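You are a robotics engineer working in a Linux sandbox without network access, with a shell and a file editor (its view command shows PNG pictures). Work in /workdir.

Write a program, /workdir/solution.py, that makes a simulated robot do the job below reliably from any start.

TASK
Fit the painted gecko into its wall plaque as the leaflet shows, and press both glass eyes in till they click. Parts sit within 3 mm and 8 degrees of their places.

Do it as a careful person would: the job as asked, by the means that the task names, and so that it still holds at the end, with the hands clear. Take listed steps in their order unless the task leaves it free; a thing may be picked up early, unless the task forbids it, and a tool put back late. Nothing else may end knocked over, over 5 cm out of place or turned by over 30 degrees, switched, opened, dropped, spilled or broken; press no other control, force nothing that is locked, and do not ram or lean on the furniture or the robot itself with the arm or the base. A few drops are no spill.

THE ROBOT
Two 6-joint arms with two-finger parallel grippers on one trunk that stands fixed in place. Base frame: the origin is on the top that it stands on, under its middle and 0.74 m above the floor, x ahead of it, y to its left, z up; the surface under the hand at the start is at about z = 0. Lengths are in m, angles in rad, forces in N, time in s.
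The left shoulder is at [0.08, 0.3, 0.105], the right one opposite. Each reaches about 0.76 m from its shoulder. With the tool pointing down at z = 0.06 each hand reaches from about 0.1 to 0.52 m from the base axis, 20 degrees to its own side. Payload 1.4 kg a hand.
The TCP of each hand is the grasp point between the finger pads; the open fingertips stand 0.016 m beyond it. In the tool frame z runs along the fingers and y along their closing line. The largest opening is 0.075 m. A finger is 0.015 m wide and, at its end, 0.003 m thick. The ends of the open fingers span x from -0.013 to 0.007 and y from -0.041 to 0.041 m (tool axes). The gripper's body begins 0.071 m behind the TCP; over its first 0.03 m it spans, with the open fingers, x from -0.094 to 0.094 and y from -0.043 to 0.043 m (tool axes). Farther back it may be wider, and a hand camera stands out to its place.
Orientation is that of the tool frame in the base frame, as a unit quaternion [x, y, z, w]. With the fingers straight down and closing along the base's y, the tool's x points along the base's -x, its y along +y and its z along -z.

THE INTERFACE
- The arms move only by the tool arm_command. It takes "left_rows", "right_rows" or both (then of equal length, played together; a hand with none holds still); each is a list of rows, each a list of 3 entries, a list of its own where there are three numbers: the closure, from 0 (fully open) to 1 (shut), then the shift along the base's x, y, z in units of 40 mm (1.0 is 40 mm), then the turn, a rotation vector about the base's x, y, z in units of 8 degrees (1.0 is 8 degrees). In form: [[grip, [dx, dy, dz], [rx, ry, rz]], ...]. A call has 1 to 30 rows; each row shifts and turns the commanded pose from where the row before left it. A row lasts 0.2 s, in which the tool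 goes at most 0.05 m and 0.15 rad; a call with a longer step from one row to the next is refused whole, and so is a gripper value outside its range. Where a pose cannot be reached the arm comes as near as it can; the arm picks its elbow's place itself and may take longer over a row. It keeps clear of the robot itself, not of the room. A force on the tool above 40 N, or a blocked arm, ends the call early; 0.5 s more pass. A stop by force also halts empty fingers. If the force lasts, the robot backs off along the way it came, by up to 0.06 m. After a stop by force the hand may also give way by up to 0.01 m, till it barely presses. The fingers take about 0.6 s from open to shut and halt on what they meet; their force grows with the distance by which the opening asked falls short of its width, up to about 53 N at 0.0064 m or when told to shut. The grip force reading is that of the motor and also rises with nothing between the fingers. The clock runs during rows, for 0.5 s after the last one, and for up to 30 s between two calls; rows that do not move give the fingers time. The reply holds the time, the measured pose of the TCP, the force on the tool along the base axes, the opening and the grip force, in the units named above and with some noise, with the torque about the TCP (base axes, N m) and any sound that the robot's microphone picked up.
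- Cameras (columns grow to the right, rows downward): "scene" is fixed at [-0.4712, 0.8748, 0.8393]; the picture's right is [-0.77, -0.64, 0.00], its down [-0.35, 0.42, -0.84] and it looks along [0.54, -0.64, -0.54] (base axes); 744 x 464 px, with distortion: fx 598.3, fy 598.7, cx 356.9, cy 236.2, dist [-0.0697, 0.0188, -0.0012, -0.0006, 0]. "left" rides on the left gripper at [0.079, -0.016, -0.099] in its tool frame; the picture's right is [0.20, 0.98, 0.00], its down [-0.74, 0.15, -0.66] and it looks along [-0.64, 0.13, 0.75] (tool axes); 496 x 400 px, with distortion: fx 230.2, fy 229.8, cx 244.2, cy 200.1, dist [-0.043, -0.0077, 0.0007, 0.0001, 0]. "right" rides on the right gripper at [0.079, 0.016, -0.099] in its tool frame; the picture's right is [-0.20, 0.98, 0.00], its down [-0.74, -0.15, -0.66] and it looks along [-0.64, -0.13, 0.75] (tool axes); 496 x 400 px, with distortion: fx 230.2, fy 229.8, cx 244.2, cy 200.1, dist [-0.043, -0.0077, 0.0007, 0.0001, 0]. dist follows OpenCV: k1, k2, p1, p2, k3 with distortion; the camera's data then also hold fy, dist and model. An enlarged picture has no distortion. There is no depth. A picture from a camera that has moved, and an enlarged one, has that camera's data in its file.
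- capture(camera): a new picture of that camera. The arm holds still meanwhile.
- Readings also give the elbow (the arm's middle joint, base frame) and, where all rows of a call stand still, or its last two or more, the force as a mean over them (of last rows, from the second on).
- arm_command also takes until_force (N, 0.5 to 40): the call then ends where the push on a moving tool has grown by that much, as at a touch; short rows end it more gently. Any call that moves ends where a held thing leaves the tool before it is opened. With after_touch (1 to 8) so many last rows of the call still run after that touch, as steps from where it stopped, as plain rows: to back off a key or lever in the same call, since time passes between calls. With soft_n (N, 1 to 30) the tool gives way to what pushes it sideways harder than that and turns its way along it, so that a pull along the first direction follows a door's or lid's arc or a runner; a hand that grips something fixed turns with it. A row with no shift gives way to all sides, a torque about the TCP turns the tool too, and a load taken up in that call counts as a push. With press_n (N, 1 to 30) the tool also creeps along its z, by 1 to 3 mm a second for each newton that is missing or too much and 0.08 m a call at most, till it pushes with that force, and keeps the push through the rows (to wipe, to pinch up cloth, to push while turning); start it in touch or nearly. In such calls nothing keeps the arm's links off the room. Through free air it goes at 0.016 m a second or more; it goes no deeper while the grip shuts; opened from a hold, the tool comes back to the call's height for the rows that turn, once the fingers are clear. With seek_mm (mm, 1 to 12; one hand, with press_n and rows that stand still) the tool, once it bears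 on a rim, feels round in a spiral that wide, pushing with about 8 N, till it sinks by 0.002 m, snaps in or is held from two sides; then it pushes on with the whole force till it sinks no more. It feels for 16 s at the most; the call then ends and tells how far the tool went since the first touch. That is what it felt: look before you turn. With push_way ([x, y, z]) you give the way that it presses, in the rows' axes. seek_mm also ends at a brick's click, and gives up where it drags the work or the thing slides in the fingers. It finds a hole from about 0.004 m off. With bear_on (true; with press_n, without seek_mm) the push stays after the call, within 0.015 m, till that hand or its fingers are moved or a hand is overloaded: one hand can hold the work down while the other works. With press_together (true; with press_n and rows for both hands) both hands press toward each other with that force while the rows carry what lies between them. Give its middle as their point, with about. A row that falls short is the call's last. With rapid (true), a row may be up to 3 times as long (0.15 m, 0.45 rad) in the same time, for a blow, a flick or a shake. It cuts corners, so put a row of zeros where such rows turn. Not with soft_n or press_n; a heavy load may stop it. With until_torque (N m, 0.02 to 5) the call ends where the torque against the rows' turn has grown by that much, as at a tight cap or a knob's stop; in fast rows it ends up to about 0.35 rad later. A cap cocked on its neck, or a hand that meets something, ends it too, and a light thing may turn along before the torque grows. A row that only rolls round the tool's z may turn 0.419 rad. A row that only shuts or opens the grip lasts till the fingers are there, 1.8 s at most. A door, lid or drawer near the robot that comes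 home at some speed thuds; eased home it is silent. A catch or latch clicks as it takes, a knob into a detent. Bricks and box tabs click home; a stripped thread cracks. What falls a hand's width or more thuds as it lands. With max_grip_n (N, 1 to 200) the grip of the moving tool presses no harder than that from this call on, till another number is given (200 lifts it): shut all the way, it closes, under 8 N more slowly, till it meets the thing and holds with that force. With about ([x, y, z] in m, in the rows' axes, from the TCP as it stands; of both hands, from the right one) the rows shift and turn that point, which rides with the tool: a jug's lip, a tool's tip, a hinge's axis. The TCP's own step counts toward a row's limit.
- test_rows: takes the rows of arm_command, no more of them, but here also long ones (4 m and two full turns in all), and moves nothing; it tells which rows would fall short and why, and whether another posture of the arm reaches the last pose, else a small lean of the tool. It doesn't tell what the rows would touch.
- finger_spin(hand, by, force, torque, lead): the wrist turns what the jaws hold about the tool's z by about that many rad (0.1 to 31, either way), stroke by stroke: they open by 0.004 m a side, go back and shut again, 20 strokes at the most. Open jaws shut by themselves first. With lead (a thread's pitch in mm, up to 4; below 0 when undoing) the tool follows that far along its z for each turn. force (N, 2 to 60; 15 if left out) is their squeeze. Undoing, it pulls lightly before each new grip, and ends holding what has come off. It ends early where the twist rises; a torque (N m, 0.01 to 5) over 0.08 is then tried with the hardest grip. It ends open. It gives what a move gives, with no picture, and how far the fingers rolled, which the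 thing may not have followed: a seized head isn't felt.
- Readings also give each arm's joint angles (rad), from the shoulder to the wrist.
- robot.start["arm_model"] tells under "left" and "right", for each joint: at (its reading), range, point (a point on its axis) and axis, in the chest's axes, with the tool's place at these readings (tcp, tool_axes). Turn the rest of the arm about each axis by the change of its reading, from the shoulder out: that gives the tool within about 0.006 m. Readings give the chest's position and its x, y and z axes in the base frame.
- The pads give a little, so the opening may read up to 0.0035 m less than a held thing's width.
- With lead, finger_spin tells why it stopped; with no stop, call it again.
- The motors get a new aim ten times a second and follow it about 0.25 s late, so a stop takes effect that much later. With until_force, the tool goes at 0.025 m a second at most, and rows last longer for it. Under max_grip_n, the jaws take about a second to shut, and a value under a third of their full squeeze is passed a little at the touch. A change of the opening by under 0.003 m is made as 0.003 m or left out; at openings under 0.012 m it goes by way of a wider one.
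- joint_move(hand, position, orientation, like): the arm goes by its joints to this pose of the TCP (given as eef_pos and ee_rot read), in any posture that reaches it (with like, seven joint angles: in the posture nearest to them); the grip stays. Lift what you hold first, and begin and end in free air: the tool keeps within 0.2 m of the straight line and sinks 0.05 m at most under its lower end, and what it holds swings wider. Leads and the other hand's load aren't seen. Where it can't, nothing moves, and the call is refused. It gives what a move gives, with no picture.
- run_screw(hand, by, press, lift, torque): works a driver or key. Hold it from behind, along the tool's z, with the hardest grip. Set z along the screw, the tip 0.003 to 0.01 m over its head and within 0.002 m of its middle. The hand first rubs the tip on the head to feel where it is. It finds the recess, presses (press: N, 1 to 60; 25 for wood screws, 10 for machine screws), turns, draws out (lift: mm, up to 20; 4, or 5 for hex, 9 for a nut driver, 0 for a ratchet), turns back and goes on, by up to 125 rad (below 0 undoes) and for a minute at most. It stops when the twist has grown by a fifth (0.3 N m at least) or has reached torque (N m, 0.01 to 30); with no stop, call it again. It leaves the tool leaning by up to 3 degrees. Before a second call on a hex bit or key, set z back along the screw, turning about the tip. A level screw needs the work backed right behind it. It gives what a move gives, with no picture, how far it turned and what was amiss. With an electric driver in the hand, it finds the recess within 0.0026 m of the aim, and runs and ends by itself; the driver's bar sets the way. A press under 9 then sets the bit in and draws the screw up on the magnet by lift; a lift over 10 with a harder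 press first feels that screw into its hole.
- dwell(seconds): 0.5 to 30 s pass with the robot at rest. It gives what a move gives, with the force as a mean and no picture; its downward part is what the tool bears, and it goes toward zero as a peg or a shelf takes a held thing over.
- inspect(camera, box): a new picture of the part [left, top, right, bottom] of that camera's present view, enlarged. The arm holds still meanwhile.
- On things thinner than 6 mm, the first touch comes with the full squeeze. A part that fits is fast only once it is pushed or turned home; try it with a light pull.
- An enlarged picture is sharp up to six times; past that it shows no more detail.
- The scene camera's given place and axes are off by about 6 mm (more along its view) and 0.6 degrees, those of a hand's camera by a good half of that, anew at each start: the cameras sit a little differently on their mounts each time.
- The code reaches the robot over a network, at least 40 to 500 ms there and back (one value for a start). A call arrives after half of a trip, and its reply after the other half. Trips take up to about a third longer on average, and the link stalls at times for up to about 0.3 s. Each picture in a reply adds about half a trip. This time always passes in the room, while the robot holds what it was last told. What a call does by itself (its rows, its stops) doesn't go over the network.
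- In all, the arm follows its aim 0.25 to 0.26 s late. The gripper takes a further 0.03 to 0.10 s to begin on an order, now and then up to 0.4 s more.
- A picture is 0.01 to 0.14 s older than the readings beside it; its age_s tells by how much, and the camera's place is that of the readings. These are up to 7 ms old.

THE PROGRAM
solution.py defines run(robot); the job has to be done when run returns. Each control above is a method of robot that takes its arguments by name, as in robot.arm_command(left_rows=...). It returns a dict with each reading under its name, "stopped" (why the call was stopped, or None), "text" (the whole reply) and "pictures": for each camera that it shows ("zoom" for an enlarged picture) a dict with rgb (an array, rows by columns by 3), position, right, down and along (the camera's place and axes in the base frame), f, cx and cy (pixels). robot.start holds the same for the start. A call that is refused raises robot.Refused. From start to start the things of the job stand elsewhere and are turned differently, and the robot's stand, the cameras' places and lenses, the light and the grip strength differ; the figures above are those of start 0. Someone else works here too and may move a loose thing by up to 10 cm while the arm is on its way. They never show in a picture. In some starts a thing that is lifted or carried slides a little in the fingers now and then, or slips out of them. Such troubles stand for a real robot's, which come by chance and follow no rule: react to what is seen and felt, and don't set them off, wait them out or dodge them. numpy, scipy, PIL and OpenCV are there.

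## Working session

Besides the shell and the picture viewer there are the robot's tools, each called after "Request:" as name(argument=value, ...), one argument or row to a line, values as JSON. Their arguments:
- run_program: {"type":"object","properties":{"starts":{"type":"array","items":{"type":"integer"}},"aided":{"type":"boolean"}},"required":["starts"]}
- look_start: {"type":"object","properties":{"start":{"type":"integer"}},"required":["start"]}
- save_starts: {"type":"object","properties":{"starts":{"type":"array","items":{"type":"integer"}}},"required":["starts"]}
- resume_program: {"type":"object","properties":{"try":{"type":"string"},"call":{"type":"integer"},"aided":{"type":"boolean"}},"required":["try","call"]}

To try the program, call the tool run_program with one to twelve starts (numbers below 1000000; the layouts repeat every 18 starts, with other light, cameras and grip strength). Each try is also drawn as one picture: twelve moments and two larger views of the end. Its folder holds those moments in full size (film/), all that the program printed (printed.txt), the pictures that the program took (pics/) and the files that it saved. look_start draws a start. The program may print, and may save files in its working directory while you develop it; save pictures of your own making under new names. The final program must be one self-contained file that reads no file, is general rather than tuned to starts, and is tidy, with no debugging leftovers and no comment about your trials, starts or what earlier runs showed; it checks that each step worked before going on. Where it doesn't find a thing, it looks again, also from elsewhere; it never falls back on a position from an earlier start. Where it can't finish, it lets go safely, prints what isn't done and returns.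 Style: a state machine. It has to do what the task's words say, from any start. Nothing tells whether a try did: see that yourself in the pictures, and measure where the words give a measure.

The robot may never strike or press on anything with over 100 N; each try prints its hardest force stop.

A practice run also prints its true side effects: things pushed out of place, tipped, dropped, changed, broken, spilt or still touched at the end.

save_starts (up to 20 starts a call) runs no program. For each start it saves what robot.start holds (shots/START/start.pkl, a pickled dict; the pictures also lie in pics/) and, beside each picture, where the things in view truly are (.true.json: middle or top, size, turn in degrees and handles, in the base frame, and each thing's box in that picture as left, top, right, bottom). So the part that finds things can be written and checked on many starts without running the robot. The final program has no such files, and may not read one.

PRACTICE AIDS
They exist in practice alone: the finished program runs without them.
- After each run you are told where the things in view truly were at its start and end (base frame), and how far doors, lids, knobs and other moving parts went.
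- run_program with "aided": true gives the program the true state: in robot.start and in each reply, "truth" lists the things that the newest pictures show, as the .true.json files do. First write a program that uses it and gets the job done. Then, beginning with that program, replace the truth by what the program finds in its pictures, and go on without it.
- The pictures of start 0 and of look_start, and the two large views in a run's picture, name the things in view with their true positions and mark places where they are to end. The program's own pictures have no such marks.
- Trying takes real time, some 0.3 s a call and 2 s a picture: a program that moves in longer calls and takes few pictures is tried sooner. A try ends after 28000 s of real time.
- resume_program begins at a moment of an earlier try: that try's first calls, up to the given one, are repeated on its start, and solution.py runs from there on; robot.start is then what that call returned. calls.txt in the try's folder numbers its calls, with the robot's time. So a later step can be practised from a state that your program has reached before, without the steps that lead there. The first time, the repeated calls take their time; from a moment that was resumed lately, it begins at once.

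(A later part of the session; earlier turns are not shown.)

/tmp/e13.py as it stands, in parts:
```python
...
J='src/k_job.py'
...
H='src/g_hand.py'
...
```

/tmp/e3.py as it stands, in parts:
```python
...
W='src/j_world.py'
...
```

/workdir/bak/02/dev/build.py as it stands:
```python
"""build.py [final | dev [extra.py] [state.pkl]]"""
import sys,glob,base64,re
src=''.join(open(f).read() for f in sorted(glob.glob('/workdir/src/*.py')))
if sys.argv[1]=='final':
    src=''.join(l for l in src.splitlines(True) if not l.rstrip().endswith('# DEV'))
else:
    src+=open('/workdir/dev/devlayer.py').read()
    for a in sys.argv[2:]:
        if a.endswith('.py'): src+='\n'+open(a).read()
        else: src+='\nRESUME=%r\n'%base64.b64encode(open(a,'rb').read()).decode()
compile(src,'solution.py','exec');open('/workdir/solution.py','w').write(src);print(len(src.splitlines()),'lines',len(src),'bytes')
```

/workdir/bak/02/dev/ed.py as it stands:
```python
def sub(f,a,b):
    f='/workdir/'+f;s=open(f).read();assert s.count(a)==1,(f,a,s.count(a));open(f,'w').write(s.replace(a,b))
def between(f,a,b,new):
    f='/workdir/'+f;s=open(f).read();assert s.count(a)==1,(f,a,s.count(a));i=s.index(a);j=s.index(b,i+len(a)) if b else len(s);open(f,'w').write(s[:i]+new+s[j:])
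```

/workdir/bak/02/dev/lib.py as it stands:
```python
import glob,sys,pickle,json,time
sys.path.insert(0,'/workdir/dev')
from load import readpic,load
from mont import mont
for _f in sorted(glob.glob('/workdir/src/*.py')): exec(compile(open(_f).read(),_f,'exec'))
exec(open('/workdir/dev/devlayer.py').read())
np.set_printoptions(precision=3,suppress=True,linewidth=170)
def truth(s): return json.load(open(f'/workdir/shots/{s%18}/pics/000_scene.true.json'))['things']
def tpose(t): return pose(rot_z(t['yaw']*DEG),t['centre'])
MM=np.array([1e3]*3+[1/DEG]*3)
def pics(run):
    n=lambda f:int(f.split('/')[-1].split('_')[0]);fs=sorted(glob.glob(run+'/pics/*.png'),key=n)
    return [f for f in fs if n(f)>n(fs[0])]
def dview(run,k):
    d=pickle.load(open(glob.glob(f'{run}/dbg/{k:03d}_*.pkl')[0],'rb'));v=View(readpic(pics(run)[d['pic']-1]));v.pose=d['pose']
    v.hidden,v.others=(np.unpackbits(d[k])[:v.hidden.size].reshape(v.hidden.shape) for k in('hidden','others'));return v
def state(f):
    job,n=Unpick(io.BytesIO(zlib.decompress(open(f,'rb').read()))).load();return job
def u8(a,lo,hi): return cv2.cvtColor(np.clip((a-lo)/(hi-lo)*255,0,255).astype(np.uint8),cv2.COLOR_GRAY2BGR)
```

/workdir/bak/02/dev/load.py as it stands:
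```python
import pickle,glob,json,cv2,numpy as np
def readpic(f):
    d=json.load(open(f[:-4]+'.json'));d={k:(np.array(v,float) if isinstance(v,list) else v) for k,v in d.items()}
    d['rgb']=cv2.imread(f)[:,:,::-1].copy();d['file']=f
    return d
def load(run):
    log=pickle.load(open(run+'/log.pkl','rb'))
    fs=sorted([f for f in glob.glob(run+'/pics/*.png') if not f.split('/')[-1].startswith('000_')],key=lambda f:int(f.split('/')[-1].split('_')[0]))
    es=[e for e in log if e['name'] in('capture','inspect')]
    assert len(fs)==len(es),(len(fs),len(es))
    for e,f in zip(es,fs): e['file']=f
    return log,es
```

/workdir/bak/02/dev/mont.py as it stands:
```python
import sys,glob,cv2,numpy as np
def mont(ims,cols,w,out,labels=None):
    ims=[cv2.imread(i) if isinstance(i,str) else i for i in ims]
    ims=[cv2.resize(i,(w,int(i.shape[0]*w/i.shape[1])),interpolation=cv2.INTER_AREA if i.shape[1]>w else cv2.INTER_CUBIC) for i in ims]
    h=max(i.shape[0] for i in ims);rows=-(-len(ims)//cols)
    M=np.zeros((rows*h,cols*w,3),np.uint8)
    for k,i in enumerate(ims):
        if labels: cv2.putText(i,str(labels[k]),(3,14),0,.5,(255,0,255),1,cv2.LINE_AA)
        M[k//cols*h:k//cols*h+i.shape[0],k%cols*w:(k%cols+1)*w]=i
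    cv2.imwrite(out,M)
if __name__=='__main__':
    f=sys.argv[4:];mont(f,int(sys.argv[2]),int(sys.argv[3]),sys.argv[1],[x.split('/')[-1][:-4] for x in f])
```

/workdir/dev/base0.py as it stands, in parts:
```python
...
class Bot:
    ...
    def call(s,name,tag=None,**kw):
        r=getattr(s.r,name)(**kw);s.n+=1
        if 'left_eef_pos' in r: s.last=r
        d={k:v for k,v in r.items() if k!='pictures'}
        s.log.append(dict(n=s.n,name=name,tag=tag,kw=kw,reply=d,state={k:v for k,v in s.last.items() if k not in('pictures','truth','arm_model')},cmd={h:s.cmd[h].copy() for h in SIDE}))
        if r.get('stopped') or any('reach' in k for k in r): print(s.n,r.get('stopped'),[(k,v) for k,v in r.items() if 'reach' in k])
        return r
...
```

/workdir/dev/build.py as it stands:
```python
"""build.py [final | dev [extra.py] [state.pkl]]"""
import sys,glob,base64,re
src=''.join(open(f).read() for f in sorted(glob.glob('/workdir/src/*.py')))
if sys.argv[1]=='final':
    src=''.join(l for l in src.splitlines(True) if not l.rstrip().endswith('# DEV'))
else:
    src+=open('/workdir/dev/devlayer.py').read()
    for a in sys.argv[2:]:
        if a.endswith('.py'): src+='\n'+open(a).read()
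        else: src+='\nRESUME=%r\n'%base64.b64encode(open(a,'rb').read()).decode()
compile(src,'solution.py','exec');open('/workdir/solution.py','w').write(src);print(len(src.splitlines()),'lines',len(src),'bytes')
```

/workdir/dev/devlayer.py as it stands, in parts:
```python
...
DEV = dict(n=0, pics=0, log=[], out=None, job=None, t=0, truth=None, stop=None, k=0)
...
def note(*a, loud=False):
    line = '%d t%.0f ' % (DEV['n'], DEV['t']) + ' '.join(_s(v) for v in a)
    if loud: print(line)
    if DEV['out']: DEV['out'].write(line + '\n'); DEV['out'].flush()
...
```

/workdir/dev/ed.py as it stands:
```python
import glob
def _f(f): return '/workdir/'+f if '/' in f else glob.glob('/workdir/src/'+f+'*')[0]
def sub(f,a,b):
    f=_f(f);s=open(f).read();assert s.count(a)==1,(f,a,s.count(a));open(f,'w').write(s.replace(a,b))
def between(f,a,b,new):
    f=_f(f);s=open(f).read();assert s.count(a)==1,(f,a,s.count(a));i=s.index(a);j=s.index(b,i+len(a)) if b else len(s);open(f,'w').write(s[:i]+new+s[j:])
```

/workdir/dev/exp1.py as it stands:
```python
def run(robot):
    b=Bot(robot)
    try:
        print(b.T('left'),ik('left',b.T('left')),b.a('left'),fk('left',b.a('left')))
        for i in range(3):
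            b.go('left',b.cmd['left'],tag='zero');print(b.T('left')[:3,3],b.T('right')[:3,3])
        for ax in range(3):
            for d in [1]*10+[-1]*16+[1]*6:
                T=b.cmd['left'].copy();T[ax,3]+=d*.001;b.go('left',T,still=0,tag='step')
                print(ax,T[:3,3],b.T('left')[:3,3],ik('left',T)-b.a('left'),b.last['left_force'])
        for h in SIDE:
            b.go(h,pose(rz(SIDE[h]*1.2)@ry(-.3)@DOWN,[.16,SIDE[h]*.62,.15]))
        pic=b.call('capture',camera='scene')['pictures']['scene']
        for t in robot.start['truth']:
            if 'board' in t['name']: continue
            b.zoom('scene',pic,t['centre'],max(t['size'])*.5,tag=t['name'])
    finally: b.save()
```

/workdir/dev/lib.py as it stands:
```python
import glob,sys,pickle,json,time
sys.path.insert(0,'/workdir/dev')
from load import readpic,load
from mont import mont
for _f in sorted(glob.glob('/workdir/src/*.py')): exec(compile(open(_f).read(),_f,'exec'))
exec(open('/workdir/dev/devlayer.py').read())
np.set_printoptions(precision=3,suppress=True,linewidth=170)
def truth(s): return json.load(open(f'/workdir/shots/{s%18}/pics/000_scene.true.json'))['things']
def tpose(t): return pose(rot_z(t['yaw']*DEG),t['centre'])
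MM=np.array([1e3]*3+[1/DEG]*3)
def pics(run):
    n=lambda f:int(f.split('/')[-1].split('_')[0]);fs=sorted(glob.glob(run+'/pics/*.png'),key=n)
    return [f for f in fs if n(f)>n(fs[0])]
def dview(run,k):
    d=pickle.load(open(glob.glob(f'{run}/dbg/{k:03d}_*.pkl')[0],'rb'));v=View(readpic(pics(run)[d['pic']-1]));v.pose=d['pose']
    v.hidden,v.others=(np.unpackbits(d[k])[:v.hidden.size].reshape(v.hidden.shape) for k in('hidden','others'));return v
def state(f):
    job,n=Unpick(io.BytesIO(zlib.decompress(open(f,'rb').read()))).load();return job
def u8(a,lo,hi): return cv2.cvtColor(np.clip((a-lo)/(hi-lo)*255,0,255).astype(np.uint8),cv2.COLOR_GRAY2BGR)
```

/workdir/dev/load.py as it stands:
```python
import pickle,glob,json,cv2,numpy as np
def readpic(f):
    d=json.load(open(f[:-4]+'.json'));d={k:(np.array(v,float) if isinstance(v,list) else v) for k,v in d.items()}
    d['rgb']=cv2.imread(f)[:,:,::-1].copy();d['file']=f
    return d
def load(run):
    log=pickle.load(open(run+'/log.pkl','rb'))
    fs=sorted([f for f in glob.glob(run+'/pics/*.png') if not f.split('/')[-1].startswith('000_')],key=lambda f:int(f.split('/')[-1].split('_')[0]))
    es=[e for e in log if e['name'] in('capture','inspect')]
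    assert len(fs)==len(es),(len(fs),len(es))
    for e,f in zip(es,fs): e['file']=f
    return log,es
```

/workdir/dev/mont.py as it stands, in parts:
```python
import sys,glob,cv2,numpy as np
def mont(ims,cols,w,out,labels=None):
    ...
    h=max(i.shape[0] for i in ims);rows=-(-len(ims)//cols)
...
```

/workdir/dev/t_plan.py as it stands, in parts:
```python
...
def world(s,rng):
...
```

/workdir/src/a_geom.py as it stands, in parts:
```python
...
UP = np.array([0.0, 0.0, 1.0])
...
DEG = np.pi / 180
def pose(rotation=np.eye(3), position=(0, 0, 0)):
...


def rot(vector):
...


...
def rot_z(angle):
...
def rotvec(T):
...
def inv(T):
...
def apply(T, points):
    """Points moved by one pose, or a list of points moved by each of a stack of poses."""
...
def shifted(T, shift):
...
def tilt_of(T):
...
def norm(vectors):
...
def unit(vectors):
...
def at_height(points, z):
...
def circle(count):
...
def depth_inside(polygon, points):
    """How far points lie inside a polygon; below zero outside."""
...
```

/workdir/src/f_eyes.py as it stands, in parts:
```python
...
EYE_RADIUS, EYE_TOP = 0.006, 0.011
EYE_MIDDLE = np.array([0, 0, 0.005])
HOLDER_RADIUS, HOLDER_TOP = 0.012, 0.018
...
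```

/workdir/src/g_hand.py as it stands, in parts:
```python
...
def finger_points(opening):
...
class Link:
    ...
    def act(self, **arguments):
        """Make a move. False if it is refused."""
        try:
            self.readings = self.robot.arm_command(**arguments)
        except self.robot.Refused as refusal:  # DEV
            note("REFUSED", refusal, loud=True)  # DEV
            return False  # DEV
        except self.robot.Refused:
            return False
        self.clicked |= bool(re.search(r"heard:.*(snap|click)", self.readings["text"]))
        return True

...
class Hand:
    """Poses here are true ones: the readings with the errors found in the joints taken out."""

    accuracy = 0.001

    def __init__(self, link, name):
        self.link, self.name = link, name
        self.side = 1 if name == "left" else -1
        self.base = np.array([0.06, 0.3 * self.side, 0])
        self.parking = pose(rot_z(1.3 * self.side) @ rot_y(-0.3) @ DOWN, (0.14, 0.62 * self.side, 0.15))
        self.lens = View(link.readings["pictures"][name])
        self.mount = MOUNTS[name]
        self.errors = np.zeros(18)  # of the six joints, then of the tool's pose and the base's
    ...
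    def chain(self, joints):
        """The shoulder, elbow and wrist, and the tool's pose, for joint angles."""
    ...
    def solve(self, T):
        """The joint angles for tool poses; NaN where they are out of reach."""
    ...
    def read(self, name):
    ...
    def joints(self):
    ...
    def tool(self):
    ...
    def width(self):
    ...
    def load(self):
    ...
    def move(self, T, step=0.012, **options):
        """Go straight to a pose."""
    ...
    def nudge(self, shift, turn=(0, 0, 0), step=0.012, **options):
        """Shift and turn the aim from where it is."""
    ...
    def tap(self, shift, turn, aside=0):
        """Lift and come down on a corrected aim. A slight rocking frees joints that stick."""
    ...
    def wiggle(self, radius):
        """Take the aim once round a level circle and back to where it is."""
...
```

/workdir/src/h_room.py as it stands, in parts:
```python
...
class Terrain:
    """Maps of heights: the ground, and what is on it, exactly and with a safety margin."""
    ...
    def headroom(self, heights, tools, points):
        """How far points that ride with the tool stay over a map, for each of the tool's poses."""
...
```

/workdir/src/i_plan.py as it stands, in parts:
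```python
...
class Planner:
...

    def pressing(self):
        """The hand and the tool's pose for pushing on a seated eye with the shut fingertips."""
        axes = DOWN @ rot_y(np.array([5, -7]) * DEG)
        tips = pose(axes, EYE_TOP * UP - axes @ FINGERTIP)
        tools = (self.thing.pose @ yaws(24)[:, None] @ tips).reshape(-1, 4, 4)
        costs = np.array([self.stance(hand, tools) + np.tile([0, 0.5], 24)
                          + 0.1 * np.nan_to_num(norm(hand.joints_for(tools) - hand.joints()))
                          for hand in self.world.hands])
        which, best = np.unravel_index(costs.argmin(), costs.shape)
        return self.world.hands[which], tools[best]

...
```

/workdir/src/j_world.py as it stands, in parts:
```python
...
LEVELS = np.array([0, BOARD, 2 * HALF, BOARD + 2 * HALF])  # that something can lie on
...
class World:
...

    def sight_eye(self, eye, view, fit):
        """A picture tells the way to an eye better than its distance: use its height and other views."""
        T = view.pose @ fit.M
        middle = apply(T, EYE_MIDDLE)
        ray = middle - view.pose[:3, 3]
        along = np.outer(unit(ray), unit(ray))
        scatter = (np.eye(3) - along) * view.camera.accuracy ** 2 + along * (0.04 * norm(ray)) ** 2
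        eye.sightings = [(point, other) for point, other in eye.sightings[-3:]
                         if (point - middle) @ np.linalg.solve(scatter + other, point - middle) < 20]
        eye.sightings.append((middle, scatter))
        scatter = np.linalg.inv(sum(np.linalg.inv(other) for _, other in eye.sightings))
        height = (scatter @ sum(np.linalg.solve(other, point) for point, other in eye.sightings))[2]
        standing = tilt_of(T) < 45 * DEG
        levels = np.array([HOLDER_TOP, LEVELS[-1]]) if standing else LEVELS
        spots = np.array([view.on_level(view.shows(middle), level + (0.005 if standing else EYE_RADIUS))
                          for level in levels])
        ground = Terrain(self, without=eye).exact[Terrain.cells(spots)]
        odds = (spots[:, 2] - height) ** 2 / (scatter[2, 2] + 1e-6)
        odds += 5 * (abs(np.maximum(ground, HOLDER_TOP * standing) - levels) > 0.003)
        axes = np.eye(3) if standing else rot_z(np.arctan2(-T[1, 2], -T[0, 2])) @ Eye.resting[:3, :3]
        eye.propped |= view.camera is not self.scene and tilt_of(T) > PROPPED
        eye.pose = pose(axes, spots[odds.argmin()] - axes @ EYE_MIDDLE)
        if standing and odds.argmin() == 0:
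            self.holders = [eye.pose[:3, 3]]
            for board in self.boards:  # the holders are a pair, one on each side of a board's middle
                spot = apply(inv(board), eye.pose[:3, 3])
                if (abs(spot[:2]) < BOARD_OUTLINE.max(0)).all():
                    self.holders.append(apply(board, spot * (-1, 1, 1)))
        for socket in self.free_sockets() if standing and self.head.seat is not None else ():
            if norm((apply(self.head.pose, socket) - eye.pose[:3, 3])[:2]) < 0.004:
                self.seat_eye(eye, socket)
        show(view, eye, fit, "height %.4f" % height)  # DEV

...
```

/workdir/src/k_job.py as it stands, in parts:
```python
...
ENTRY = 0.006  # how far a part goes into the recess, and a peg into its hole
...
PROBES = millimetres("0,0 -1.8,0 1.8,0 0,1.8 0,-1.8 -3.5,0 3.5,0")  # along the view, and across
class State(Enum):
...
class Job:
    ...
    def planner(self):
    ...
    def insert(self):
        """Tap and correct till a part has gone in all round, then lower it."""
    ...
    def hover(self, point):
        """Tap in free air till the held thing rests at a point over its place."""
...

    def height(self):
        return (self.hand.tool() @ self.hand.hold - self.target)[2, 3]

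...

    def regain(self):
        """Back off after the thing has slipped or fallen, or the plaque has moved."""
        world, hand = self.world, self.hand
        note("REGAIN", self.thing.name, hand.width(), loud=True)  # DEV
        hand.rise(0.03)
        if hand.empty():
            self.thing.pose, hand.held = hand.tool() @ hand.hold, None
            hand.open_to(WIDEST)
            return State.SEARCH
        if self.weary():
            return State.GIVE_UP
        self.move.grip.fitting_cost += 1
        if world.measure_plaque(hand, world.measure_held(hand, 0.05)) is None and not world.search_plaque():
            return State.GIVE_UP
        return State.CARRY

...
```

```bash
cd /workdir; cat > dev/e1.py <<'E'
from ed import *
between('j_world','''    def sight_eye(self''','''        ground = Terrain(self, without=eye)''','''    def sight_eye(self, eye, view, fit):
        """A picture tells the way to an eye better than its distance: use other views and its height."""
        T, origin = view.pose @ fit.M, view.pose[:3, 3]
        middle = apply(T, EYE_MIDDLE)
        ray = unit(middle - origin)
        along = np.outer(ray, ray)
        scatter = (np.eye(3) - along) * view.camera.accuracy ** 2 + along * (0.03 * norm(middle - origin)) ** 2
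        eye.sightings = [(point, other) for point, other in eye.sightings[-3:]
                         if (point - middle) @ np.linalg.solve(scatter + other, point - middle) < 20]
        eye.sightings.append((middle, scatter))
        weight = sum(ray @ np.linalg.solve(other, ray) for _, other in eye.sightings)
        distance = sum(ray @ np.linalg.solve(other, point - origin) for point, other in eye.sightings) / weight
        standing = tilt_of(T) < 45 * DEG
        levels = np.array([HOLDER_TOP, LEVELS[-1]]) if standing else LEVELS
        misses = levels + (EYE_MIDDLE[2] if standing else EYE_RADIUS) - (origin + distance * ray)[2]
        variance = ray[2] ** 2 / weight + 0.0008 ** 2
        spots = origin + np.outer(distance + misses * ray[2] / weight / variance, ray)
''')
sub('j_world','''        odds = (spots[:, 2] - height) ** 2 / (scatter[2, 2] + 1e-6)
        odds += 5 * (abs(np.maximum(ground, HOLDER_TOP * standing) - levels) > 0.003)
''','''        odds = misses ** 2 / variance + 5 * (abs(np.maximum(ground, HOLDER_TOP * standing) - levels) > 0.003)
''')
sub('j_world','''"height %.4f" % height''','''"z %.4f miss %.1f" % (eye.pose[2, 3], misses[odds.argmin()] * 1e3)''')
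sub('g_hand','    accuracy = 0.001\n','    accuracy = 0.0012\n')
between('k_job','''    def height(self):''','''    def regain''','''    def position(self):
        """The held thing's shift from its place, by the readings."""
        return (self.hand.tool() @ self.hand.hold - self.target)[:3, 3]

    def peg(self):
        """Feel for the head's top beside a socket, then try spots till the eye's peg sinks in deeper."""
        hand = self.hand
        home = hand.aim[:3, 3] - self.position()
        beside = self.planner().touchdown(hand, self.target)
        for height in (ENTRY + 0.004, ENTRY - 0.004):
            hand.nudge(home + beside + height * UP - hand.aim[:3, 3], step=0.002)
        rim = self.position()[2]
        note("RIM", self.position() * 1e3, hand.read("force"), loud=True)  # DEV
        sight = (self.target - hand.tool() @ hand.mount)[:3, 3]
        for spot in at_height(PROBES, rim + 0.003) @ rot_z(np.arctan2(sight[1], sight[0])).T:
            hand.tap(home + spot - hand.aim[:3, 3], np.zeros(3))
            if not self.hover(spot @ self.target[:3, :3]):
                return State.REGAIN
            home = hand.aim[:3, 3] - self.position()
            at = self.position()  # DEV
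            hand.nudge((rim - 0.0045 - self.position()[2]) * UP, step=0.002)
            for radius in (0.0015, 0.003):
                note("  landed", self.position() * 1e3, hand.read("force"))  # DEV
                if self.position()[2] > rim - 0.0025:
                    hand.wiggle(radius)
            note("PEG", hand.name, spot[:2] * 1e3, "at", at * 1e3, "to", self.position() * 1e3, loud=True)  # DEV
            if self.position()[2] < rim - 0.0017:
                return State.RELEASE
        self.move.grip.fitting_cost += 3
        return State.REGAIN

''')
sub('i_plan','''    def pressing(self):''','''    def touchdown(self, hand, seat):
        """The shift from an eye's seat to a spot on the head's top at which the fingers have most room."""
        head = self.world.head
        shifts = at_height(0.0065 * circle(16), 0)
        inside = depth_inside(head.outline, apply(inv(head.pose), seat[:3, 3] + shifts)[:, :2])
        room = self.terrain.headroom(self.terrain.exact, shifted(seat @ inv(hand.hold), shifts),
                                     finger_points(hand.width() + 0.004))
        return shifts[(room + np.minimum(inside, 0.006)).argmax()]

    def pressing(self):''')
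E
python3 dev/e1.py; python3 dev/build.py dev dev/x_cap.py; python3 - <<'E'
import sys; sys.path.insert(0,'dev')
from lib import *
j=state('runs/016_start4/state/0461_PEG.pkl');j.world.holders=[]
print(j.planner().touchdown(j.hand,j.target))
E
cat > dev/x_cap.py <<'E'
DEV['stop']=lambda job: DEV['n']>1500
World.bearing=None
E
python3 dev/build.py dev dev/x_cap.py runs/016_start4/state/0440_APPROACH.pkl
```

```text
2476 lines 123805 bytes
[0.006 0.    0.   ]
2478 lines 342173 bytes
```

Request:
resume_program(
  try="016_start4",
  call=440,
  aided=true,
)

```text
start 4: the program ran to its end; ended at 1010 s after 267 calls; force stops 0; side effects: none; picture: runs/017_start4/film.png
truly, at the start (base frame, m): gecko plaque middle [0.37, 0.0, 0.008], turned -90.0 degrees; gecko body middle [0.356, 0.396, 0.018], turned 98.0 degrees; gecko head middle [0.189, -0.352, 0.008], turned -135.0 degrees; thick tail piece middle [0.449, -0.202, 0.018], turned -3.0 degrees; curled tail piece middle [0.304, 0.263, 0.018], turned 101.0 degrees; right front leg middle [0.352, -0.369, 0.018], turned -164.0 degrees; left front leg middle [0.385, 0.254, 0.018], turned -105.0 degrees; right hind leg middle [0.274, 0.394, 0.018], turned -91.0 degrees; left hind leg middle [0.353, -0.256, 0.018], turned -60.0 degrees; glass eye middle [0.46, 0.275, 0.021], turned -90.0 degrees; glass eye middle [0.442, 0.17, 0.006], turned -31.0 degrees; right gecko board middle [0.36, -0.295, 0.005], turned -90.0 degrees; left gecko board middle [0.36, 0.295, 0.009], turned -90.0 degrees; gecko leaflet middle [0.614, 0.014, 0.133], turned -93.0 degrees
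truly, at the end (base frame, m): gecko plaque middle [0.371, -0.001, 0.008], turned -91.0 degrees; gecko body middle [0.37, 0.028, 0.018], turned -90.0 degrees; gecko head middle [0.32, 0.164, 0.02], turned -96.0 degrees; thick tail piece middle [0.375, -0.067, 0.018], turned -90.0 degrees; curled tail piece middle [0.334, -0.097, 0.018], turned -91.0 degrees; right front leg middle [0.418, 0.066, 0.018], turned -90.0 degrees; left front leg middle [0.33, 0.086, 0.018], turned -90.0 degrees; right hind leg middle [0.42, -0.011, 0.018], turned -91.0 degrees; left hind leg middle [0.331, -0.02, 0.018], turned -90.0 degrees; glass eye middle [0.389, 0.112, 0.016], turned 116.0 degrees; glass eye middle [0.311, 0.17, 0.029], turned 74.0 degrees; right gecko board middle [0.36, -0.295, 0.005], turned -90.0 degrees; left gecko board middle [0.36, 0.297, 0.009], turned -90.0 degrees
452 t648 ground [0.39 -0.04 -0.81] [-2.30 1.50 3.70]
463 t668 RIM [0.27 4.98 8.73] [-1.90 0.40 2.70]
468 t674 PEG left [0.00 0.00] at [-0.17 -0.24 12.01] to [0.25 0.27 5.80]
482 t695 HEARD [heard: snap]
482 t695 pressed 16 [0.59 -0.12 -4.63] [1.20 1.70 12.70] True
505 t728 RIM [0.88 4.87 8.20] [0.90 -1.70 3.60]
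516 t744 PEG left [0.00 0.00] at [-0.74 0.03 9.37] to [-1.17 1.06 4.19]
532 t770 pressed 30 [14.53 -6.42 -23.52] [-3.40 -2.20 22.00] False
623 t891 REGAIN eye 0.0105
638 t916 RIM [1.78 -5.64 4.84] [1.20 0.60 1.00]
652 t933 PEG left [0.00 0.00] at [0.29 0.61 8.59] to [-0.01 0.89 -0.21]
Stopped. Not fitted: eye
707 t1010 end: calls 707 pics 78 real 577 attempts [1 2 2 2 1 1 2 2 2 15]
```

```bash
cd /workdir; awk '$1>=482 && $1<=560' runs/017_start4/log.txt | cut -c1-170 | grep -v "calibrate\|hold change\|plaque \[" | head -90
```

```text
482 t695 HEARD [heard: snap]
482 t695 pressed 16 [0.59 -0.12 -4.63] [1.20 1.70 12.70] True
484 t698 == CHOOSE eye
484 t698 == APPROACH eye
484 t698 plan eye left final c0.5 lean-12 w12 gap7
485 t698 go left [0.4476 0.2610 0.0811] 1
487 t702   saw 012 eye [1.00 1.00] z 0.0179 miss 0.9 [0.4771 0.2616 0.0184] yaw -1.2 tilt 1.1 [59 16 0]
487 t702 plan eye left final c0.3 lean-12 w12 gap7
487 t702 == GRASP eye
489 t705   saw 013 eye [1.00 1.00] z 0.0181 miss -0.4 [0.4773 0.2624 0.0189] yaw -1.6 tilt 0.9 [60 15 0]
489 t705 correction [-0.45 0.90 -0.07 0.00 0.00 0.00]
494 t713 at pick [-0.53 0.18 -1.58] [0.85 0.18 1.43 0.15 0.13 -0.09]
495 t714 width 0.0108 0.0120
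497 t716   saw 014 eye [1.00 0.80]  [0.4751 0.2627 0.0576] yaw -0.0 tilt 0.5 [7 15 0]
497 t716 == CARRY eye
497 t716 onward left final c0.1 lean0 w12 gap0
498 t716 go left [0.3977 0.1004 0.0841] 1
499 t720 == ALIGN eye
500 t720   saw 015 eye [1.00 0.87]  [0.4004 0.0998 0.0662] yaw -31.8 tilt 0.3 [7 15 0]
500 t720 offset [0.53 0.91 40.38 -0.56 0.53 0.31] F [0.50 -0.80 0.50] lag [-1.77 -0.24 -0.09]
502 t722   saw 016 eye [1.00 0.83]  [0.3991 0.0984 0.0465] yaw -32.3 tilt 0.7 [7 12 0]
502 t722 offset [-0.33 -2.35 20.93 0.18 0.12 -0.41] F [4.60 -2.00 1.60] lag [-1.23 0.55 -1.69]
503 t725 == PEG eye
505 t728 RIM [0.88 4.87 8.20] [0.90 -1.70 3.60]
507 t730   saw 017 eye [1.00 0.71]  [0.4000 0.0996 0.0358] yaw -32.1 tilt 1.0 [7 14 0]
507 t730 offset [-0.23 -0.71 10.37 0.54 -0.12 -0.14] F [1.20 -0.80 0.50] lag [-0.20 1.24 -1.87]
509 t733   saw 018 eye [1.00 0.86]  [0.4014 0.1000 0.0374] yaw -31.8 tilt 0.9 [7 14 0]
509 t733 offset [0.65 0.31 11.74 0.01 -0.17 0.18] F [0.60 -1.00 0.30] lag [-0.84 1.27 -2.70]
511 t735   saw 019 eye [1.00 0.77]  [0.4009 0.0999 0.0360] yaw -32.4 tilt 0.9 [7 13 0]
511 t735 offset [0.36 0.80 10.30 0.23 -0.13 -0.29] F [1.80 -0.40 1.90] lag [-0.85 1.25 -1.74]
513 t738   saw 020 eye [1.00 0.83]  [0.4012 0.0996 0.0385] yaw -32.0 tilt 0.7 [7 12 0]
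513 t738 offset [0.94 -0.45 12.81 0.15 0.10 0.10] F [-1.90 1.30 -0.20] lag [-1.58 1.24 -3.62]
515 t742   landed [-1.24 0.36 5.85] [0.10 -1.00 0.90]
516 t744   landed [-1.17 1.06 4.19] [-1.10 0.50 -1.40]
516 t744 PEG left [0.00 0.00] at [-0.74 0.03 9.37] to [-1.17 1.06 4.19]
516 t744 == RELEASE eye
520 t751 == CHECK eye
521 t751   saw 021 head [1.00 1.00]  [0.3889 0.1010 0.0182] yaw -92.1 tilt 0.6 [84 34]
521 t751   saw 021 eye [0.92 1.00]  [0.4010 0.1002 0.0275] yaw -92.1 tilt 1.1 [59 20 0]
521 t751 EYE [-0.08 0.03 1.49 -0.36 -0.47 -0.00] [59 20 0] [0.92 1.00 0.00]
521 t751 == CHOOSE eye
521 t751 == PRESS eye
522 t751 go left [0.4000 0.0996 0.0738] 1
524 t756 press offset [2.59 1.90 23.03]
526 t758 press offset [0.01 -0.46 10.16]
528 t762 touch [0.4885 -0.1101 -0.6700] [1.10 -1.00 5.20]
529 t764 pressed 8 [1.14 0.78 -1.16] [0.30 -1.40 9.10] False
530 t766 pressed 16 [1.99 0.33 -2.11] [-0.70 -2.20 14.30] False
531 t768 pressed 24 [2.47 -0.23 -2.39] [-5.40 -1.20 19.00] False
532 t770 pressed 30 [14.53 -6.42 -23.52] [-3.40 -2.20 22.00] False
535 t774   MISS 024 head NONE 
536 t774 go left [0.4042 0.0820 0.0936] 1
538 t776   MISS 025 head NONE 
539 t776 go left [0.3825 0.0937 0.0931] 1
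542 t785   MISS 026 head NONE 
543 t785 go left [0.3781 0.1297 0.0838] 1
545 t790   MISS 027 head NONE 
545 t790 == SEARCH eye
546 t790 go left [0.3326 0.1560 0.0852] 1
549 t793   MISS 028  NONE suspect [0.3415 0.1519 0.018 ]
550 t793   saw 029 eye [0.93 1.00] z 0.0263 miss -2.6 [0.3321 0.1598 0.0293] yaw -1.4 tilt 29.1 [59 11 0]
550 t793 == CHOOSE eye
550 t793 == APPROACH eye
550 t793 plan eye left final c0.3 lean-45 w12 gap7
551 t793 go left [0.3120 0.1748 0.0851] 1
553 t797   saw 030 eye [1.00 1.00] z 0.0269 miss -2.2 [0.3307 0.1611 0.0294] yaw 4.1 tilt 28.2 [58 10 0]
553 t797 plan eye left final c0.3 lean-45 w12 gap7
553 t797 == GRASP eye
555 t800   saw 031 eye [1.00 1.00] z 0.0272 miss -1.6 [0.3315 0.1602 0.0284] yaw -3.1 tilt 27.5 [58 9 0]
555 t800 correction [0.74 -0.63 -1.17 0.00 0.00 0.00]
558 t806 at pick [8.89 -4.06 7.66] [-12.30 0.93 1.46 0.48 -3.56 0.07]
559 t808 == CHOOSE eye
559 t808 == APPROACH eye
559 t808 plan eye left final c0.3 lean-45 w12 gap7
560 t808 go left [0.3075 0.1686 0.0860] 1
```

```bash
cd /workdir; R=runs/017_start4/dbg; python3 dev/mont.py v/a.png 3 520 $R/020*jpg $R/021*jpg $R/022*jpg $R/023*jpg $R/024*jpg $R/029*jpg; cat > dev/t.py <<'E'
from lib import *
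L=pickle.load(open('runs/017_start4/log.pkl','rb'))
for e in L:
    if e['name']=='arm_command' and (474<=e['n']<=484 or 524<=e['n']<=534):
        r=e['reply'];print(e['n'],e['kw'].get('press_n'),np.array(r['left_eef_pos'])*1e3,r['left_ee_rot'],r['left_force'],r['left_ft_torque'],r['left_width'],r['time_s'],'|',r['text'].split('time_s')[0][:150].replace('\n',' '))
for e in L:
    if e['n'] in(482,521,531,535) : print(e['n'],[(t['name'][:9],t.get('centre') or t) for t in e['reply'].get('truth',[]) if 'eye' in t['name'] or 'head' in t['name']])
E
python3 dev/t.py | cut -c1-330
```

```text
475 None [371.6 119.3  71.1] [-0.624, 0.78, 0.019, -0.046] [-0.2, 1.3, -0.8] [-0.02, -0.07, -0.09] 0.0 684.2 | 
477 None [370.2 119.2  60.2] [-0.625, 0.779, 0.017, -0.045] [0.8, -0.3, 1.9] [-0.01, 0.01, -0.02] 0.0 686.8 | 
479 None [370.  118.7  53.5] [-0.625, 0.779, 0.015, -0.044] [-0.1, 0.4, 0.3] [-0.01, 0.06, -0.02] 0.0 689.0 | 
480 None [370.3 118.5  50.7] [-0.625, 0.779, 0.013, -0.043] [1.8, 0.6, 2.9] [0.05, 0.02, 0.02] 0.0 690.7 | 
481 8 [370.4 118.1  50.2] [-0.626, 0.779, 0.012, -0.045] [1.9, -0.2, 8.1] [0.06, -0.06, 0.07] 0.0 692.7 | 
482 16 [370.6 118.4  48.6] [-0.626, 0.778, 0.005, -0.046] [1.2, 1.7, 12.7] [0.04, -0.03, 0.03] 0.0 694.8 | 
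483 None [368.6 118.6  67.2] [-0.625, 0.779, 0.018, -0.048] [-1.8, 1.3, -1.9] [-0.03, -0.02, -0.02] 0.0 696.6 | 
484 None [369.4 119.1  68.3] [-0.626, 0.778, 0.019, -0.044] [0.7, 0.1, -1.2] [-0.02, 0.02, -0.04] 0.0751 698.3 | 
525 None [392.1 122.2  61.6] [0.917, 0.395, 0.025, -0.049] [0.3, 0.7, 2.3] [-0.02, 0.05, -0.03] 0.0 758.1 | 
527 None [392.2 122.2  53.7] [0.917, 0.395, 0.025, -0.05] [0.2, -0.5, 0.7] [0.02, 0.03, 0.02] 0.0 760.2 | 
528 None [392.7 122.1  53. ] [0.917, 0.396, 0.026, -0.049] [1.1, -1.0, 5.2] [-0.06, 0.04, 0.0] 0.0 761.8 | 
529 8 [393.4 123.   52.3] [0.917, 0.394, 0.035, -0.047] [0.3, -1.4, 9.1] [-0.09, 0.04, -0.02] 0.0 763.9 | 
530 16 [394.4 122.6  51.2] [0.917, 0.393, 0.044, -0.045] [-0.7, -2.2, 14.3] [-0.11, 0.07, -0.06] 0.0 765.9 | 
531 24 [395.1 122.1  50.7] [0.917, 0.392, 0.058, -0.043] [-5.4, -1.2, 19.0] [-0.17, 0.06, -0.05] 0.0 768.0 | 
532 30 [407.3 116.1  28.7] [0.916, 0.394, 0.074, -0.025] [-3.4, -2.2, 22.0] [-0.25, 0.11, -0.08] 0.0 770.0 | 
533 None [394.9 121.9  29.4] [0.917, 0.395, 0.04, -0.043] [-3.2, 2.1, 0.7] [0.01, -0.07, 0.03] 0.0 771.9 | 
534 None [391.2 125.8  31.2] [0.917, 0.392, 0.035, -0.055] [-1.5, 1.1, 3.3] [-0.14, -0.11, 0.0] 0.0748 773.6 | 
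482 [('gecko hea', [0.376, 0.112, 0.018]), ('glass eye', [0.46, 0.275, 0.021]), ('glass eye', [0.367, 0.111, 0.029])]
521 [('gecko hea', [0.377, 0.112, 0.018]), ('glass eye', [0.389, 0.112, 0.03]), ('glass eye', [0.368, 0.112, 0.029])]
531 [('gecko hea', [0.378, 0.112, 0.019]), ('glass eye', [0.391, 0.112, 0.029]), ('glass eye', [0.369, 0.111, 0.031])]
535 [('gecko hea', [0.33, 0.163, 0.02]), ('glass eye', [0.342, 0.169, 0.031]), ('glass eye', [0.321, 0.169, 0.03])]
```

View /workdir/v/a.png

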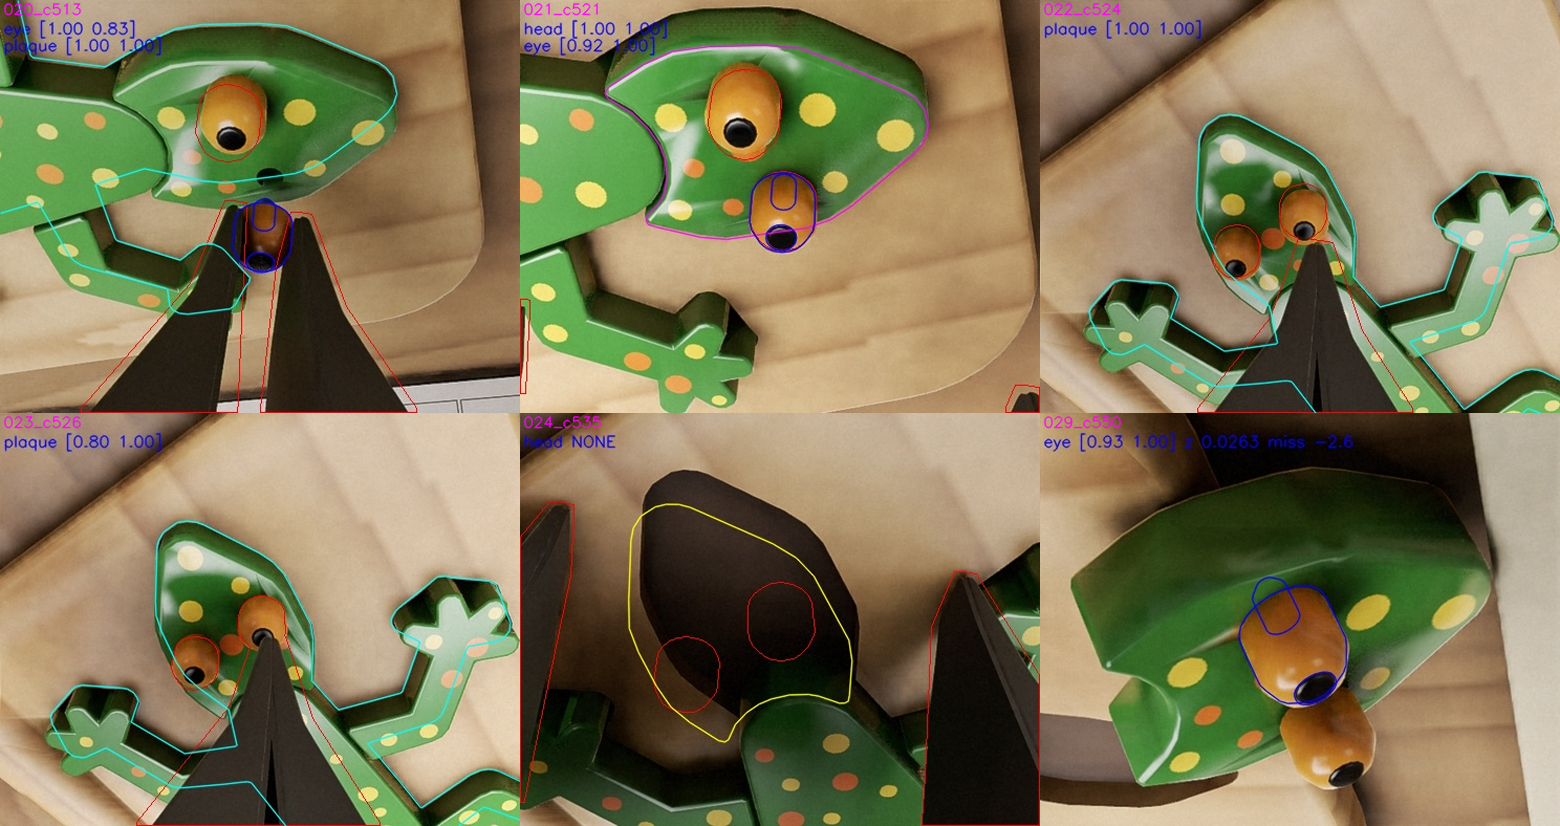

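```bash
cd /workdir; cat > dev/an9.py <<'E'
from lib import *
D=[]
def jac(h,q):
    T=h.chain(q)[1];Ts=h.chain(q+1e-5*np.eye(6))[1]
    return np.c_[(Ts-T)[:,:3,3],rotvec(Ts@inv(T))].T/1e-5
for run in sorted(glob.glob('runs/01[2-7]_*')):
    L=pickle.load(open(run+'/log.pkl','rb'));j=state(sorted(glob.glob(run+'/state/*'))[0]);H={h.name:h for h in j.world.hands}
    aim={n:h.aim for n,h in H.items()};link=j.world.hands[0].link
    S={int(f.split('/')[-1][:4]):f for f in glob.glob(run+'/state/*')}
    ok={n:True for n in H}
    for e in L:
        if e['name']!='arm_command': continue
        link.readings=e['reply']
        for n,h in H.items():
            rows=e['kw'].get(n+'_rows')
            if not rows: continue
            for g,d,r in rows: aim[n]=pose(rot(np.array(r)*8*DEG)@aim[n][:3,:3],aim[n][:3,3]+np.array(d)*.04)
            if len(e['kw'])>1 or e['reply']['stopped'] or 'out of reach' in e['reply']['text']: ok[n]=False
            if ok[n]:
                q=h.joints();J=jac(h,q);W=np.r_[h.read('force'),h.read('ft_torque')]
                D.append(np.r_[h.solve(aim[n])-q,J.T@W,q,len(D),n=='left',int(run[5:8])*100+int(run.split('start')[1])])
D=np.array(D);D=D[np.isfinite(D).all(1)];print(len(D))
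for r in np.unique(D[:,-1]):
  for s in(0,1):
    d=D[(D[:,-1]==r)&(D[:,-2]==s)]
    if len(d)<40: continue
    out=[]
    for k in range(6):
        A=np.c_[d[:,k],np.ones(len(d))];c=np.linalg.lstsq(A,d[:,6+k],rcond=None)[0];out.append('%6.1f(%.2f) dq%.0f'%(-c[0],np.corrcoef(d[:,k],-d[:,6+k])[0,1],d[:,k].std()*1e3))
    print(int(r),s,len(d),' '.join(out))
E
python3 dev/an9.py
```

```text
1009
1201 0 117    9.3(0.13) dq3    6.2(0.10) dq7   49.8(0.50) dq7  -16.9(-0.25) dq7    1.2(0.05) dq4    5.0(0.28) dq4
1201 1 90   10.6(0.24) dq4    9.6(0.18) dq7   39.3(0.41) dq8   -6.3(-0.08) dq6   10.4(0.31) dq3   -0.3(-0.03) dq5
1202 0 115   41.9(0.51) dq3   16.9(0.16) dq6   58.0(0.44) dq7  -19.8(-0.20) dq6   -8.9(-0.34) dq4    5.6(0.23) dq3
1202 1 101   -2.9(-0.02) dq3  -10.2(-0.11) dq7   54.5(0.45) dq9  -38.8(-0.36) dq7    0.9(0.04) dq5    9.3(0.31) dq4
1600 0 132    2.2(0.06) dq5    7.3(0.17) dq7   39.1(0.47) dq8   -6.1(-0.11) dq6    0.1(0.00) dq3    3.2(0.25) dq5
1603 0 62   13.8(0.16) dq3  -27.4(-0.33) dq6   55.5(0.48) dq9  -30.1(-0.24) dq6    1.1(0.05) dq4    9.0(0.39) dq5
1604 0 127   11.4(0.14) dq3   14.3(0.19) dq6   52.5(0.45) dq7  -11.3(-0.13) dq6    1.3(0.04) dq3    3.3(0.14) dq3
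1604 1 110   22.4(0.28) dq3   15.6(0.18) dq6   61.2(0.43) dq6  -24.0(-0.23) dq6   -2.3(-0.08) dq4    7.2(0.44) dq5
1605 0 57   13.3(0.11) dq2   -2.2(-0.03) dq6   93.7(0.64) dq6  -18.7(-0.17) dq5   -1.5(-0.06) dq4    6.5(0.42) dq4
```

```bash
cd /workdir; cat > dev/an9.py <<'E'
from lib import *
def jac(h,q):
    T=h.chain(q)[1];Ts=h.chain(q+1e-5*np.eye(6))[1]
    return np.c_[(Ts-T)[:,:3,3],rotvec(Ts@inv(T))].T/1e-5
D=[]
for run in sorted(glob.glob('runs/01[5-9]_*')):
    L=[e for e in pickle.load(open(run+'/log.pkl','rb')) if e['name']=='arm_command'];j=state(sorted(glob.glob(run+'/state/*'))[0]);link=j.world.hands[0].link
    for i,e in enumerate(L):
        p=e['kw'].get('press_n',0)
        if p<8: continue
        h=j.world.hands['right_rows' in e['kw']]
        if p==8:
            link.readings=L[i-2]['reply'];q0=h.joints();T0=h.chain(q0)[1]
        link.readings=e['reply'];q=h.joints();W=np.r_[h.read('force'),h.read('ft_torque')];J=jac(h,q)
        print(run[5:],e['n'],p,'q',np.round(q0,2),'dq',np.round((q-q0)*1e3),'tau',np.round(J.T@W,2),'F',W[:3])
        if p<30: D.append((np.linalg.solve(jac(h,q0),[0,0,-1,0,0,0]),q-q0,J.T@W))
def res(x):
    K=np.exp(x[:6]);return np.concatenate([(d*x[6+i]-dq+t/K)/.004 for i,(d,dq,t) in enumerate(D)]+[(x[:6]-np.log([80,80,80,20,10,10]))/.7])
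r=least_squares(res,np.r_[np.log([80,80,80,20,10,10]),np.full(len(D),.01)]);print(np.exp(r.x[:6]),r.x[6:]*1e3,r.fun[:-6].reshape(-1,6).std(0)*4)
E
python3 dev/an9.py
```

```text
015_start1 478 8 q [-0.45  0.26  1.82  1.03 -0.06  1.45] dq [  4.  -1.  10. -14. -12.  -2.] tau [ 0.67 -2.74 -2.63 -0.36 -0.13  0.09] F [2.5 0.7 8.8]
015_start1 479 16 q [-0.45  0.26  1.82  1.03 -0.06  1.45] dq [  7. -12.  34. -42. -17.  -3.] tau [ 1.3  -3.72 -2.41  0.47  0.07 -0.06] F [ 0.1  4.6 12.5]
015_start1 625 8 q [-0.48  0.19  1.9   1.01 -0.06  1.48] dq [  1.   1.  11. -16.  -7.   1.] tau [ 0.32 -2.83 -2.75 -0.34 -0.32  0.06] F [1.8 0.  9.5]
015_start1 626 16 q [-0.48  0.19  1.9   1.01 -0.06  1.48] dq [  6.  -6.  28. -35. -16.   1.] tau [ 0.92 -4.34 -3.65 -0.02 -0.32  0.09] F [ 1.4  2.3 15. ]
016_start4 688 8 q [-0.38  0.39  1.66  1.16 -0.05  1.72] dq [  6.  -5.  17. -23. -17.  -7.] tau [ 0.33 -3.11 -2.62 -0.34 -0.32  0.1 ] F [ 1.7 -0.1  8.9]
016_start4 689 16 q [-0.38  0.39  1.66  1.16 -0.05  1.72] dq [ 10. -15.  40. -46. -29.  -8.] tau [ 0.57 -4.7  -3.31  0.07 -0.47 -0.  ] F [ 0.4  1.5 13.9]
016_start4 811 8 q [-0.36  0.47  1.54  1.2  -0.06  1.68] dq [  2.   1.  11. -17. -12.   4.] tau [ 0.61 -3.01 -2.83 -0.68 -0.23  0.17] F [ 3.4 -0.2  8. ]
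016_start4 812 16 q [-0.36  0.47  1.54  1.2  -0.06  1.68] dq [ 11. -11.  39. -47. -28.  -2.] tau [ 1.   -4.61 -3.21 -0.02 -0.25 -0.  ] F [ 1.3  2.3 12.9]
017_start4 481 8 q [-0.38  0.39  1.66  1.17 -0.06  1.73] dq [  2.   0.  14. -20.  -6.  -2.] tau [ 0.35 -2.85 -2.5  -0.4  -0.29  0.13] F [ 1.9 -0.2  8.1]
017_start4 482 16 q [-0.38  0.39  1.66  1.17 -0.06  1.73] dq [  7.  -7.  33. -42. -16.  -6.] tau [ 0.78 -4.3  -3.18 -0.05 -0.34  0.03] F [ 1.2  1.7 12.7]
017_start4 529 8 q [-0.65  0.45  1.57  1.18  0.09 -1.68] dq [ -2. -10.  24. -28.  14.   0.] tau [-0.43 -3.29 -2.51 -0.22  0.31 -0.05] F [ 0.3 -1.4  9.1]
017_start4 530 16 q [-0.65  0.45  1.57  1.18  0.09 -1.68] dq [ -9. -16.  40. -51.  30.   6.] tau [-0.92 -5.1  -3.69 -0.14  0.44 -0.08] F [-0.7 -2.2 14.3]
017_start4 531 24 q [-0.65  0.45  1.57  1.18  0.09 -1.68] dq [-17. -27.  64. -81.  51.  10.] tau [-1.41 -6.58 -3.66  0.76  0.42  0.12] F [-5.4 -1.2 19. ]
017_start4 532 30 q [-0.65  0.45  1.57  1.18  0.09 -1.68] dq [ -14.    7.  109. -206.   61.    8.] tau [-1.47 -8.04 -5.14  0.01  0.64 -0.03] F [-3.4 -2.2 22. ]
[ 109.464  207.967 1136.323  139.986   16.136   41.675] [ 3.772 11.824  4.268  9.784  6.316 13.292  4.256 13.459  5.511 11.798  7.967 14.152 23.034] [ 2.757  7.255  1.169  1.467 11.083  5.005]
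```

```bash
cd /workdir; python3 - <<'E'
s=open('dev/an9.py').read()
s=s[:s.index('def res(x)')].replace("        print(run[5:]","        if 0: print(run[5:]")+'''
def res(x):
    K=np.exp(x[:6]);return np.concatenate([(K*(d*x[6+i]-dq)+t-x[-6:])/np.array([.4,.5,.5,.2,.15,.15]) for i,(d,dq,t) in enumerate(D)]+[(x[:6]-np.log([80,80,80,10,10,10]))/1,x[-6:]/[.3,.5,.5,.2,.1,.1]])
r=least_squares(res,np.r_[np.log([80,80,80,10,10,10]),np.full(len(D),.025),np.zeros(6)]);print(np.exp(r.x[:6]),r.x[6:-6]*1e3,r.x[-6:],r.fun[:-12].reshape(-1,6).std(0))
for i,(d,dq,t) in enumerate(D): print(np.round((dq-d*r.x[6+i])*1e3),np.round(t,2))
'''
open('dev/an9.py','w').write(s)
E
python3 dev/an9.py; python3 - <<'E'
import sys; sys.path.insert(0,'dev')
from lib import *
L=pickle.load(open('runs/017_start4/log.pkl','rb'))
print([e['reply']['text'] for e in L if e['n']==531][0][:900])
E
```

```text
[92.729 71.849 28.812  3.66  11.785  6.759] [29.462 39.697 31.018 47.542 33.096 50.558 33.063 51.445 31.788 48.259 34.404 54.908 70.619] [ 0.101 -0.549 -0.286 -0.513 -0.044  0.043] [0.683 0.571 0.435 1.546 1.    0.522]
[  4. -31. -73.  99. -12.  -2.] [ 0.67 -2.74 -2.63 -0.36 -0.13  0.09]
[  7. -52. -78. 110. -17.  -3.] [ 1.3  -3.72 -2.41  0.47  0.07 -0.06]
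[  1. -32. -78. 105.  -7.   1.] [ 0.32 -2.83 -2.75 -0.34 -0.32  0.06]
[   6.  -56. -107.  151.  -16.    1.] [ 0.92 -4.34 -3.65 -0.02 -0.32  0.09]
[  6. -35. -75.  99. -17.  -7.] [ 0.33 -3.11 -2.62 -0.34 -0.32  0.1 ]
[  10.  -60. -102.  142.  -29.   -8.] [ 0.57 -4.7  -3.31  0.07 -0.47 -0.  ]
[  2. -25. -84. 104. -12.   4.] [ 0.61 -3.01 -2.83 -0.68 -0.23  0.17]
[  11.  -52. -109.  142.  -28.   -2.] [ 1.   -4.61 -3.21 -0.02 -0.25 -0.  ]
[  2. -28. -75.  98.  -6.  -2.] [ 0.35 -2.85 -2.5  -0.4  -0.29  0.13]
[   7.  -50. -103.  138.  -16.   -6.] [ 0.78 -4.3  -3.18 -0.05 -0.34  0.03]
[ -2. -39. -74.  98.  14.   0.] [-0.43 -3.29 -2.51 -0.22  0.31 -0.05]
[  -9.  -61. -116.  150.   30.    6.] [-0.92 -5.1  -3.69 -0.14  0.44 -0.08]
[ -17.  -85. -137.  178.   51.   10.] [-1.41 -6.58 -3.66  0.76  0.42  0.12]
time_s: 768.0
left_eef_pos: [0.3951, 0.1221, 0.0507]
left_ee_rot: [0.917, 0.392, 0.058, -0.043]
left_force: [-5.4, -1.2, 19.0]
left_mean force: [-2.81, -1.97, 19.65]
left_ft_torque: [-0.17, 0.06, -0.05]
left_width: 0.0
left_finger_force: 40.1
left_joint angles: [0.665, 0.428, 0.0, 1.632, 1.101, 1.714, -1.667]
left_elbow: [0.162, 0.2199, 0.3448]
right_eef_pos: [0.156, -0.6195, 0.1539]
right_ee_rot: [0.583, 0.798, -0.092, 0.127]
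right_force: [-0.2, 0.1, 0.6]
right_mean force: [0.05, -0.21, -0.36]
right_ft_torque: [0.01, -0.01, 0.02]
right_width: 0.0748
right_finger_force: 0.2
right_joint angles: [-1.279, 0.117, 0.0, 1.578, 1.133, 1.564, -0.017]
right_elbow: [0.0749, -0.3492, 0.367]
left joints allow a turn about the tool's z of: [0.349, -3.84]
chest position: [-0.0, 0.0, 0.1051]
chest axes: [[1.0, 0.0, 0.0002], [0.0, 1.0, 0.0001], [-0.0002, -0.0001, 1.0]]
```

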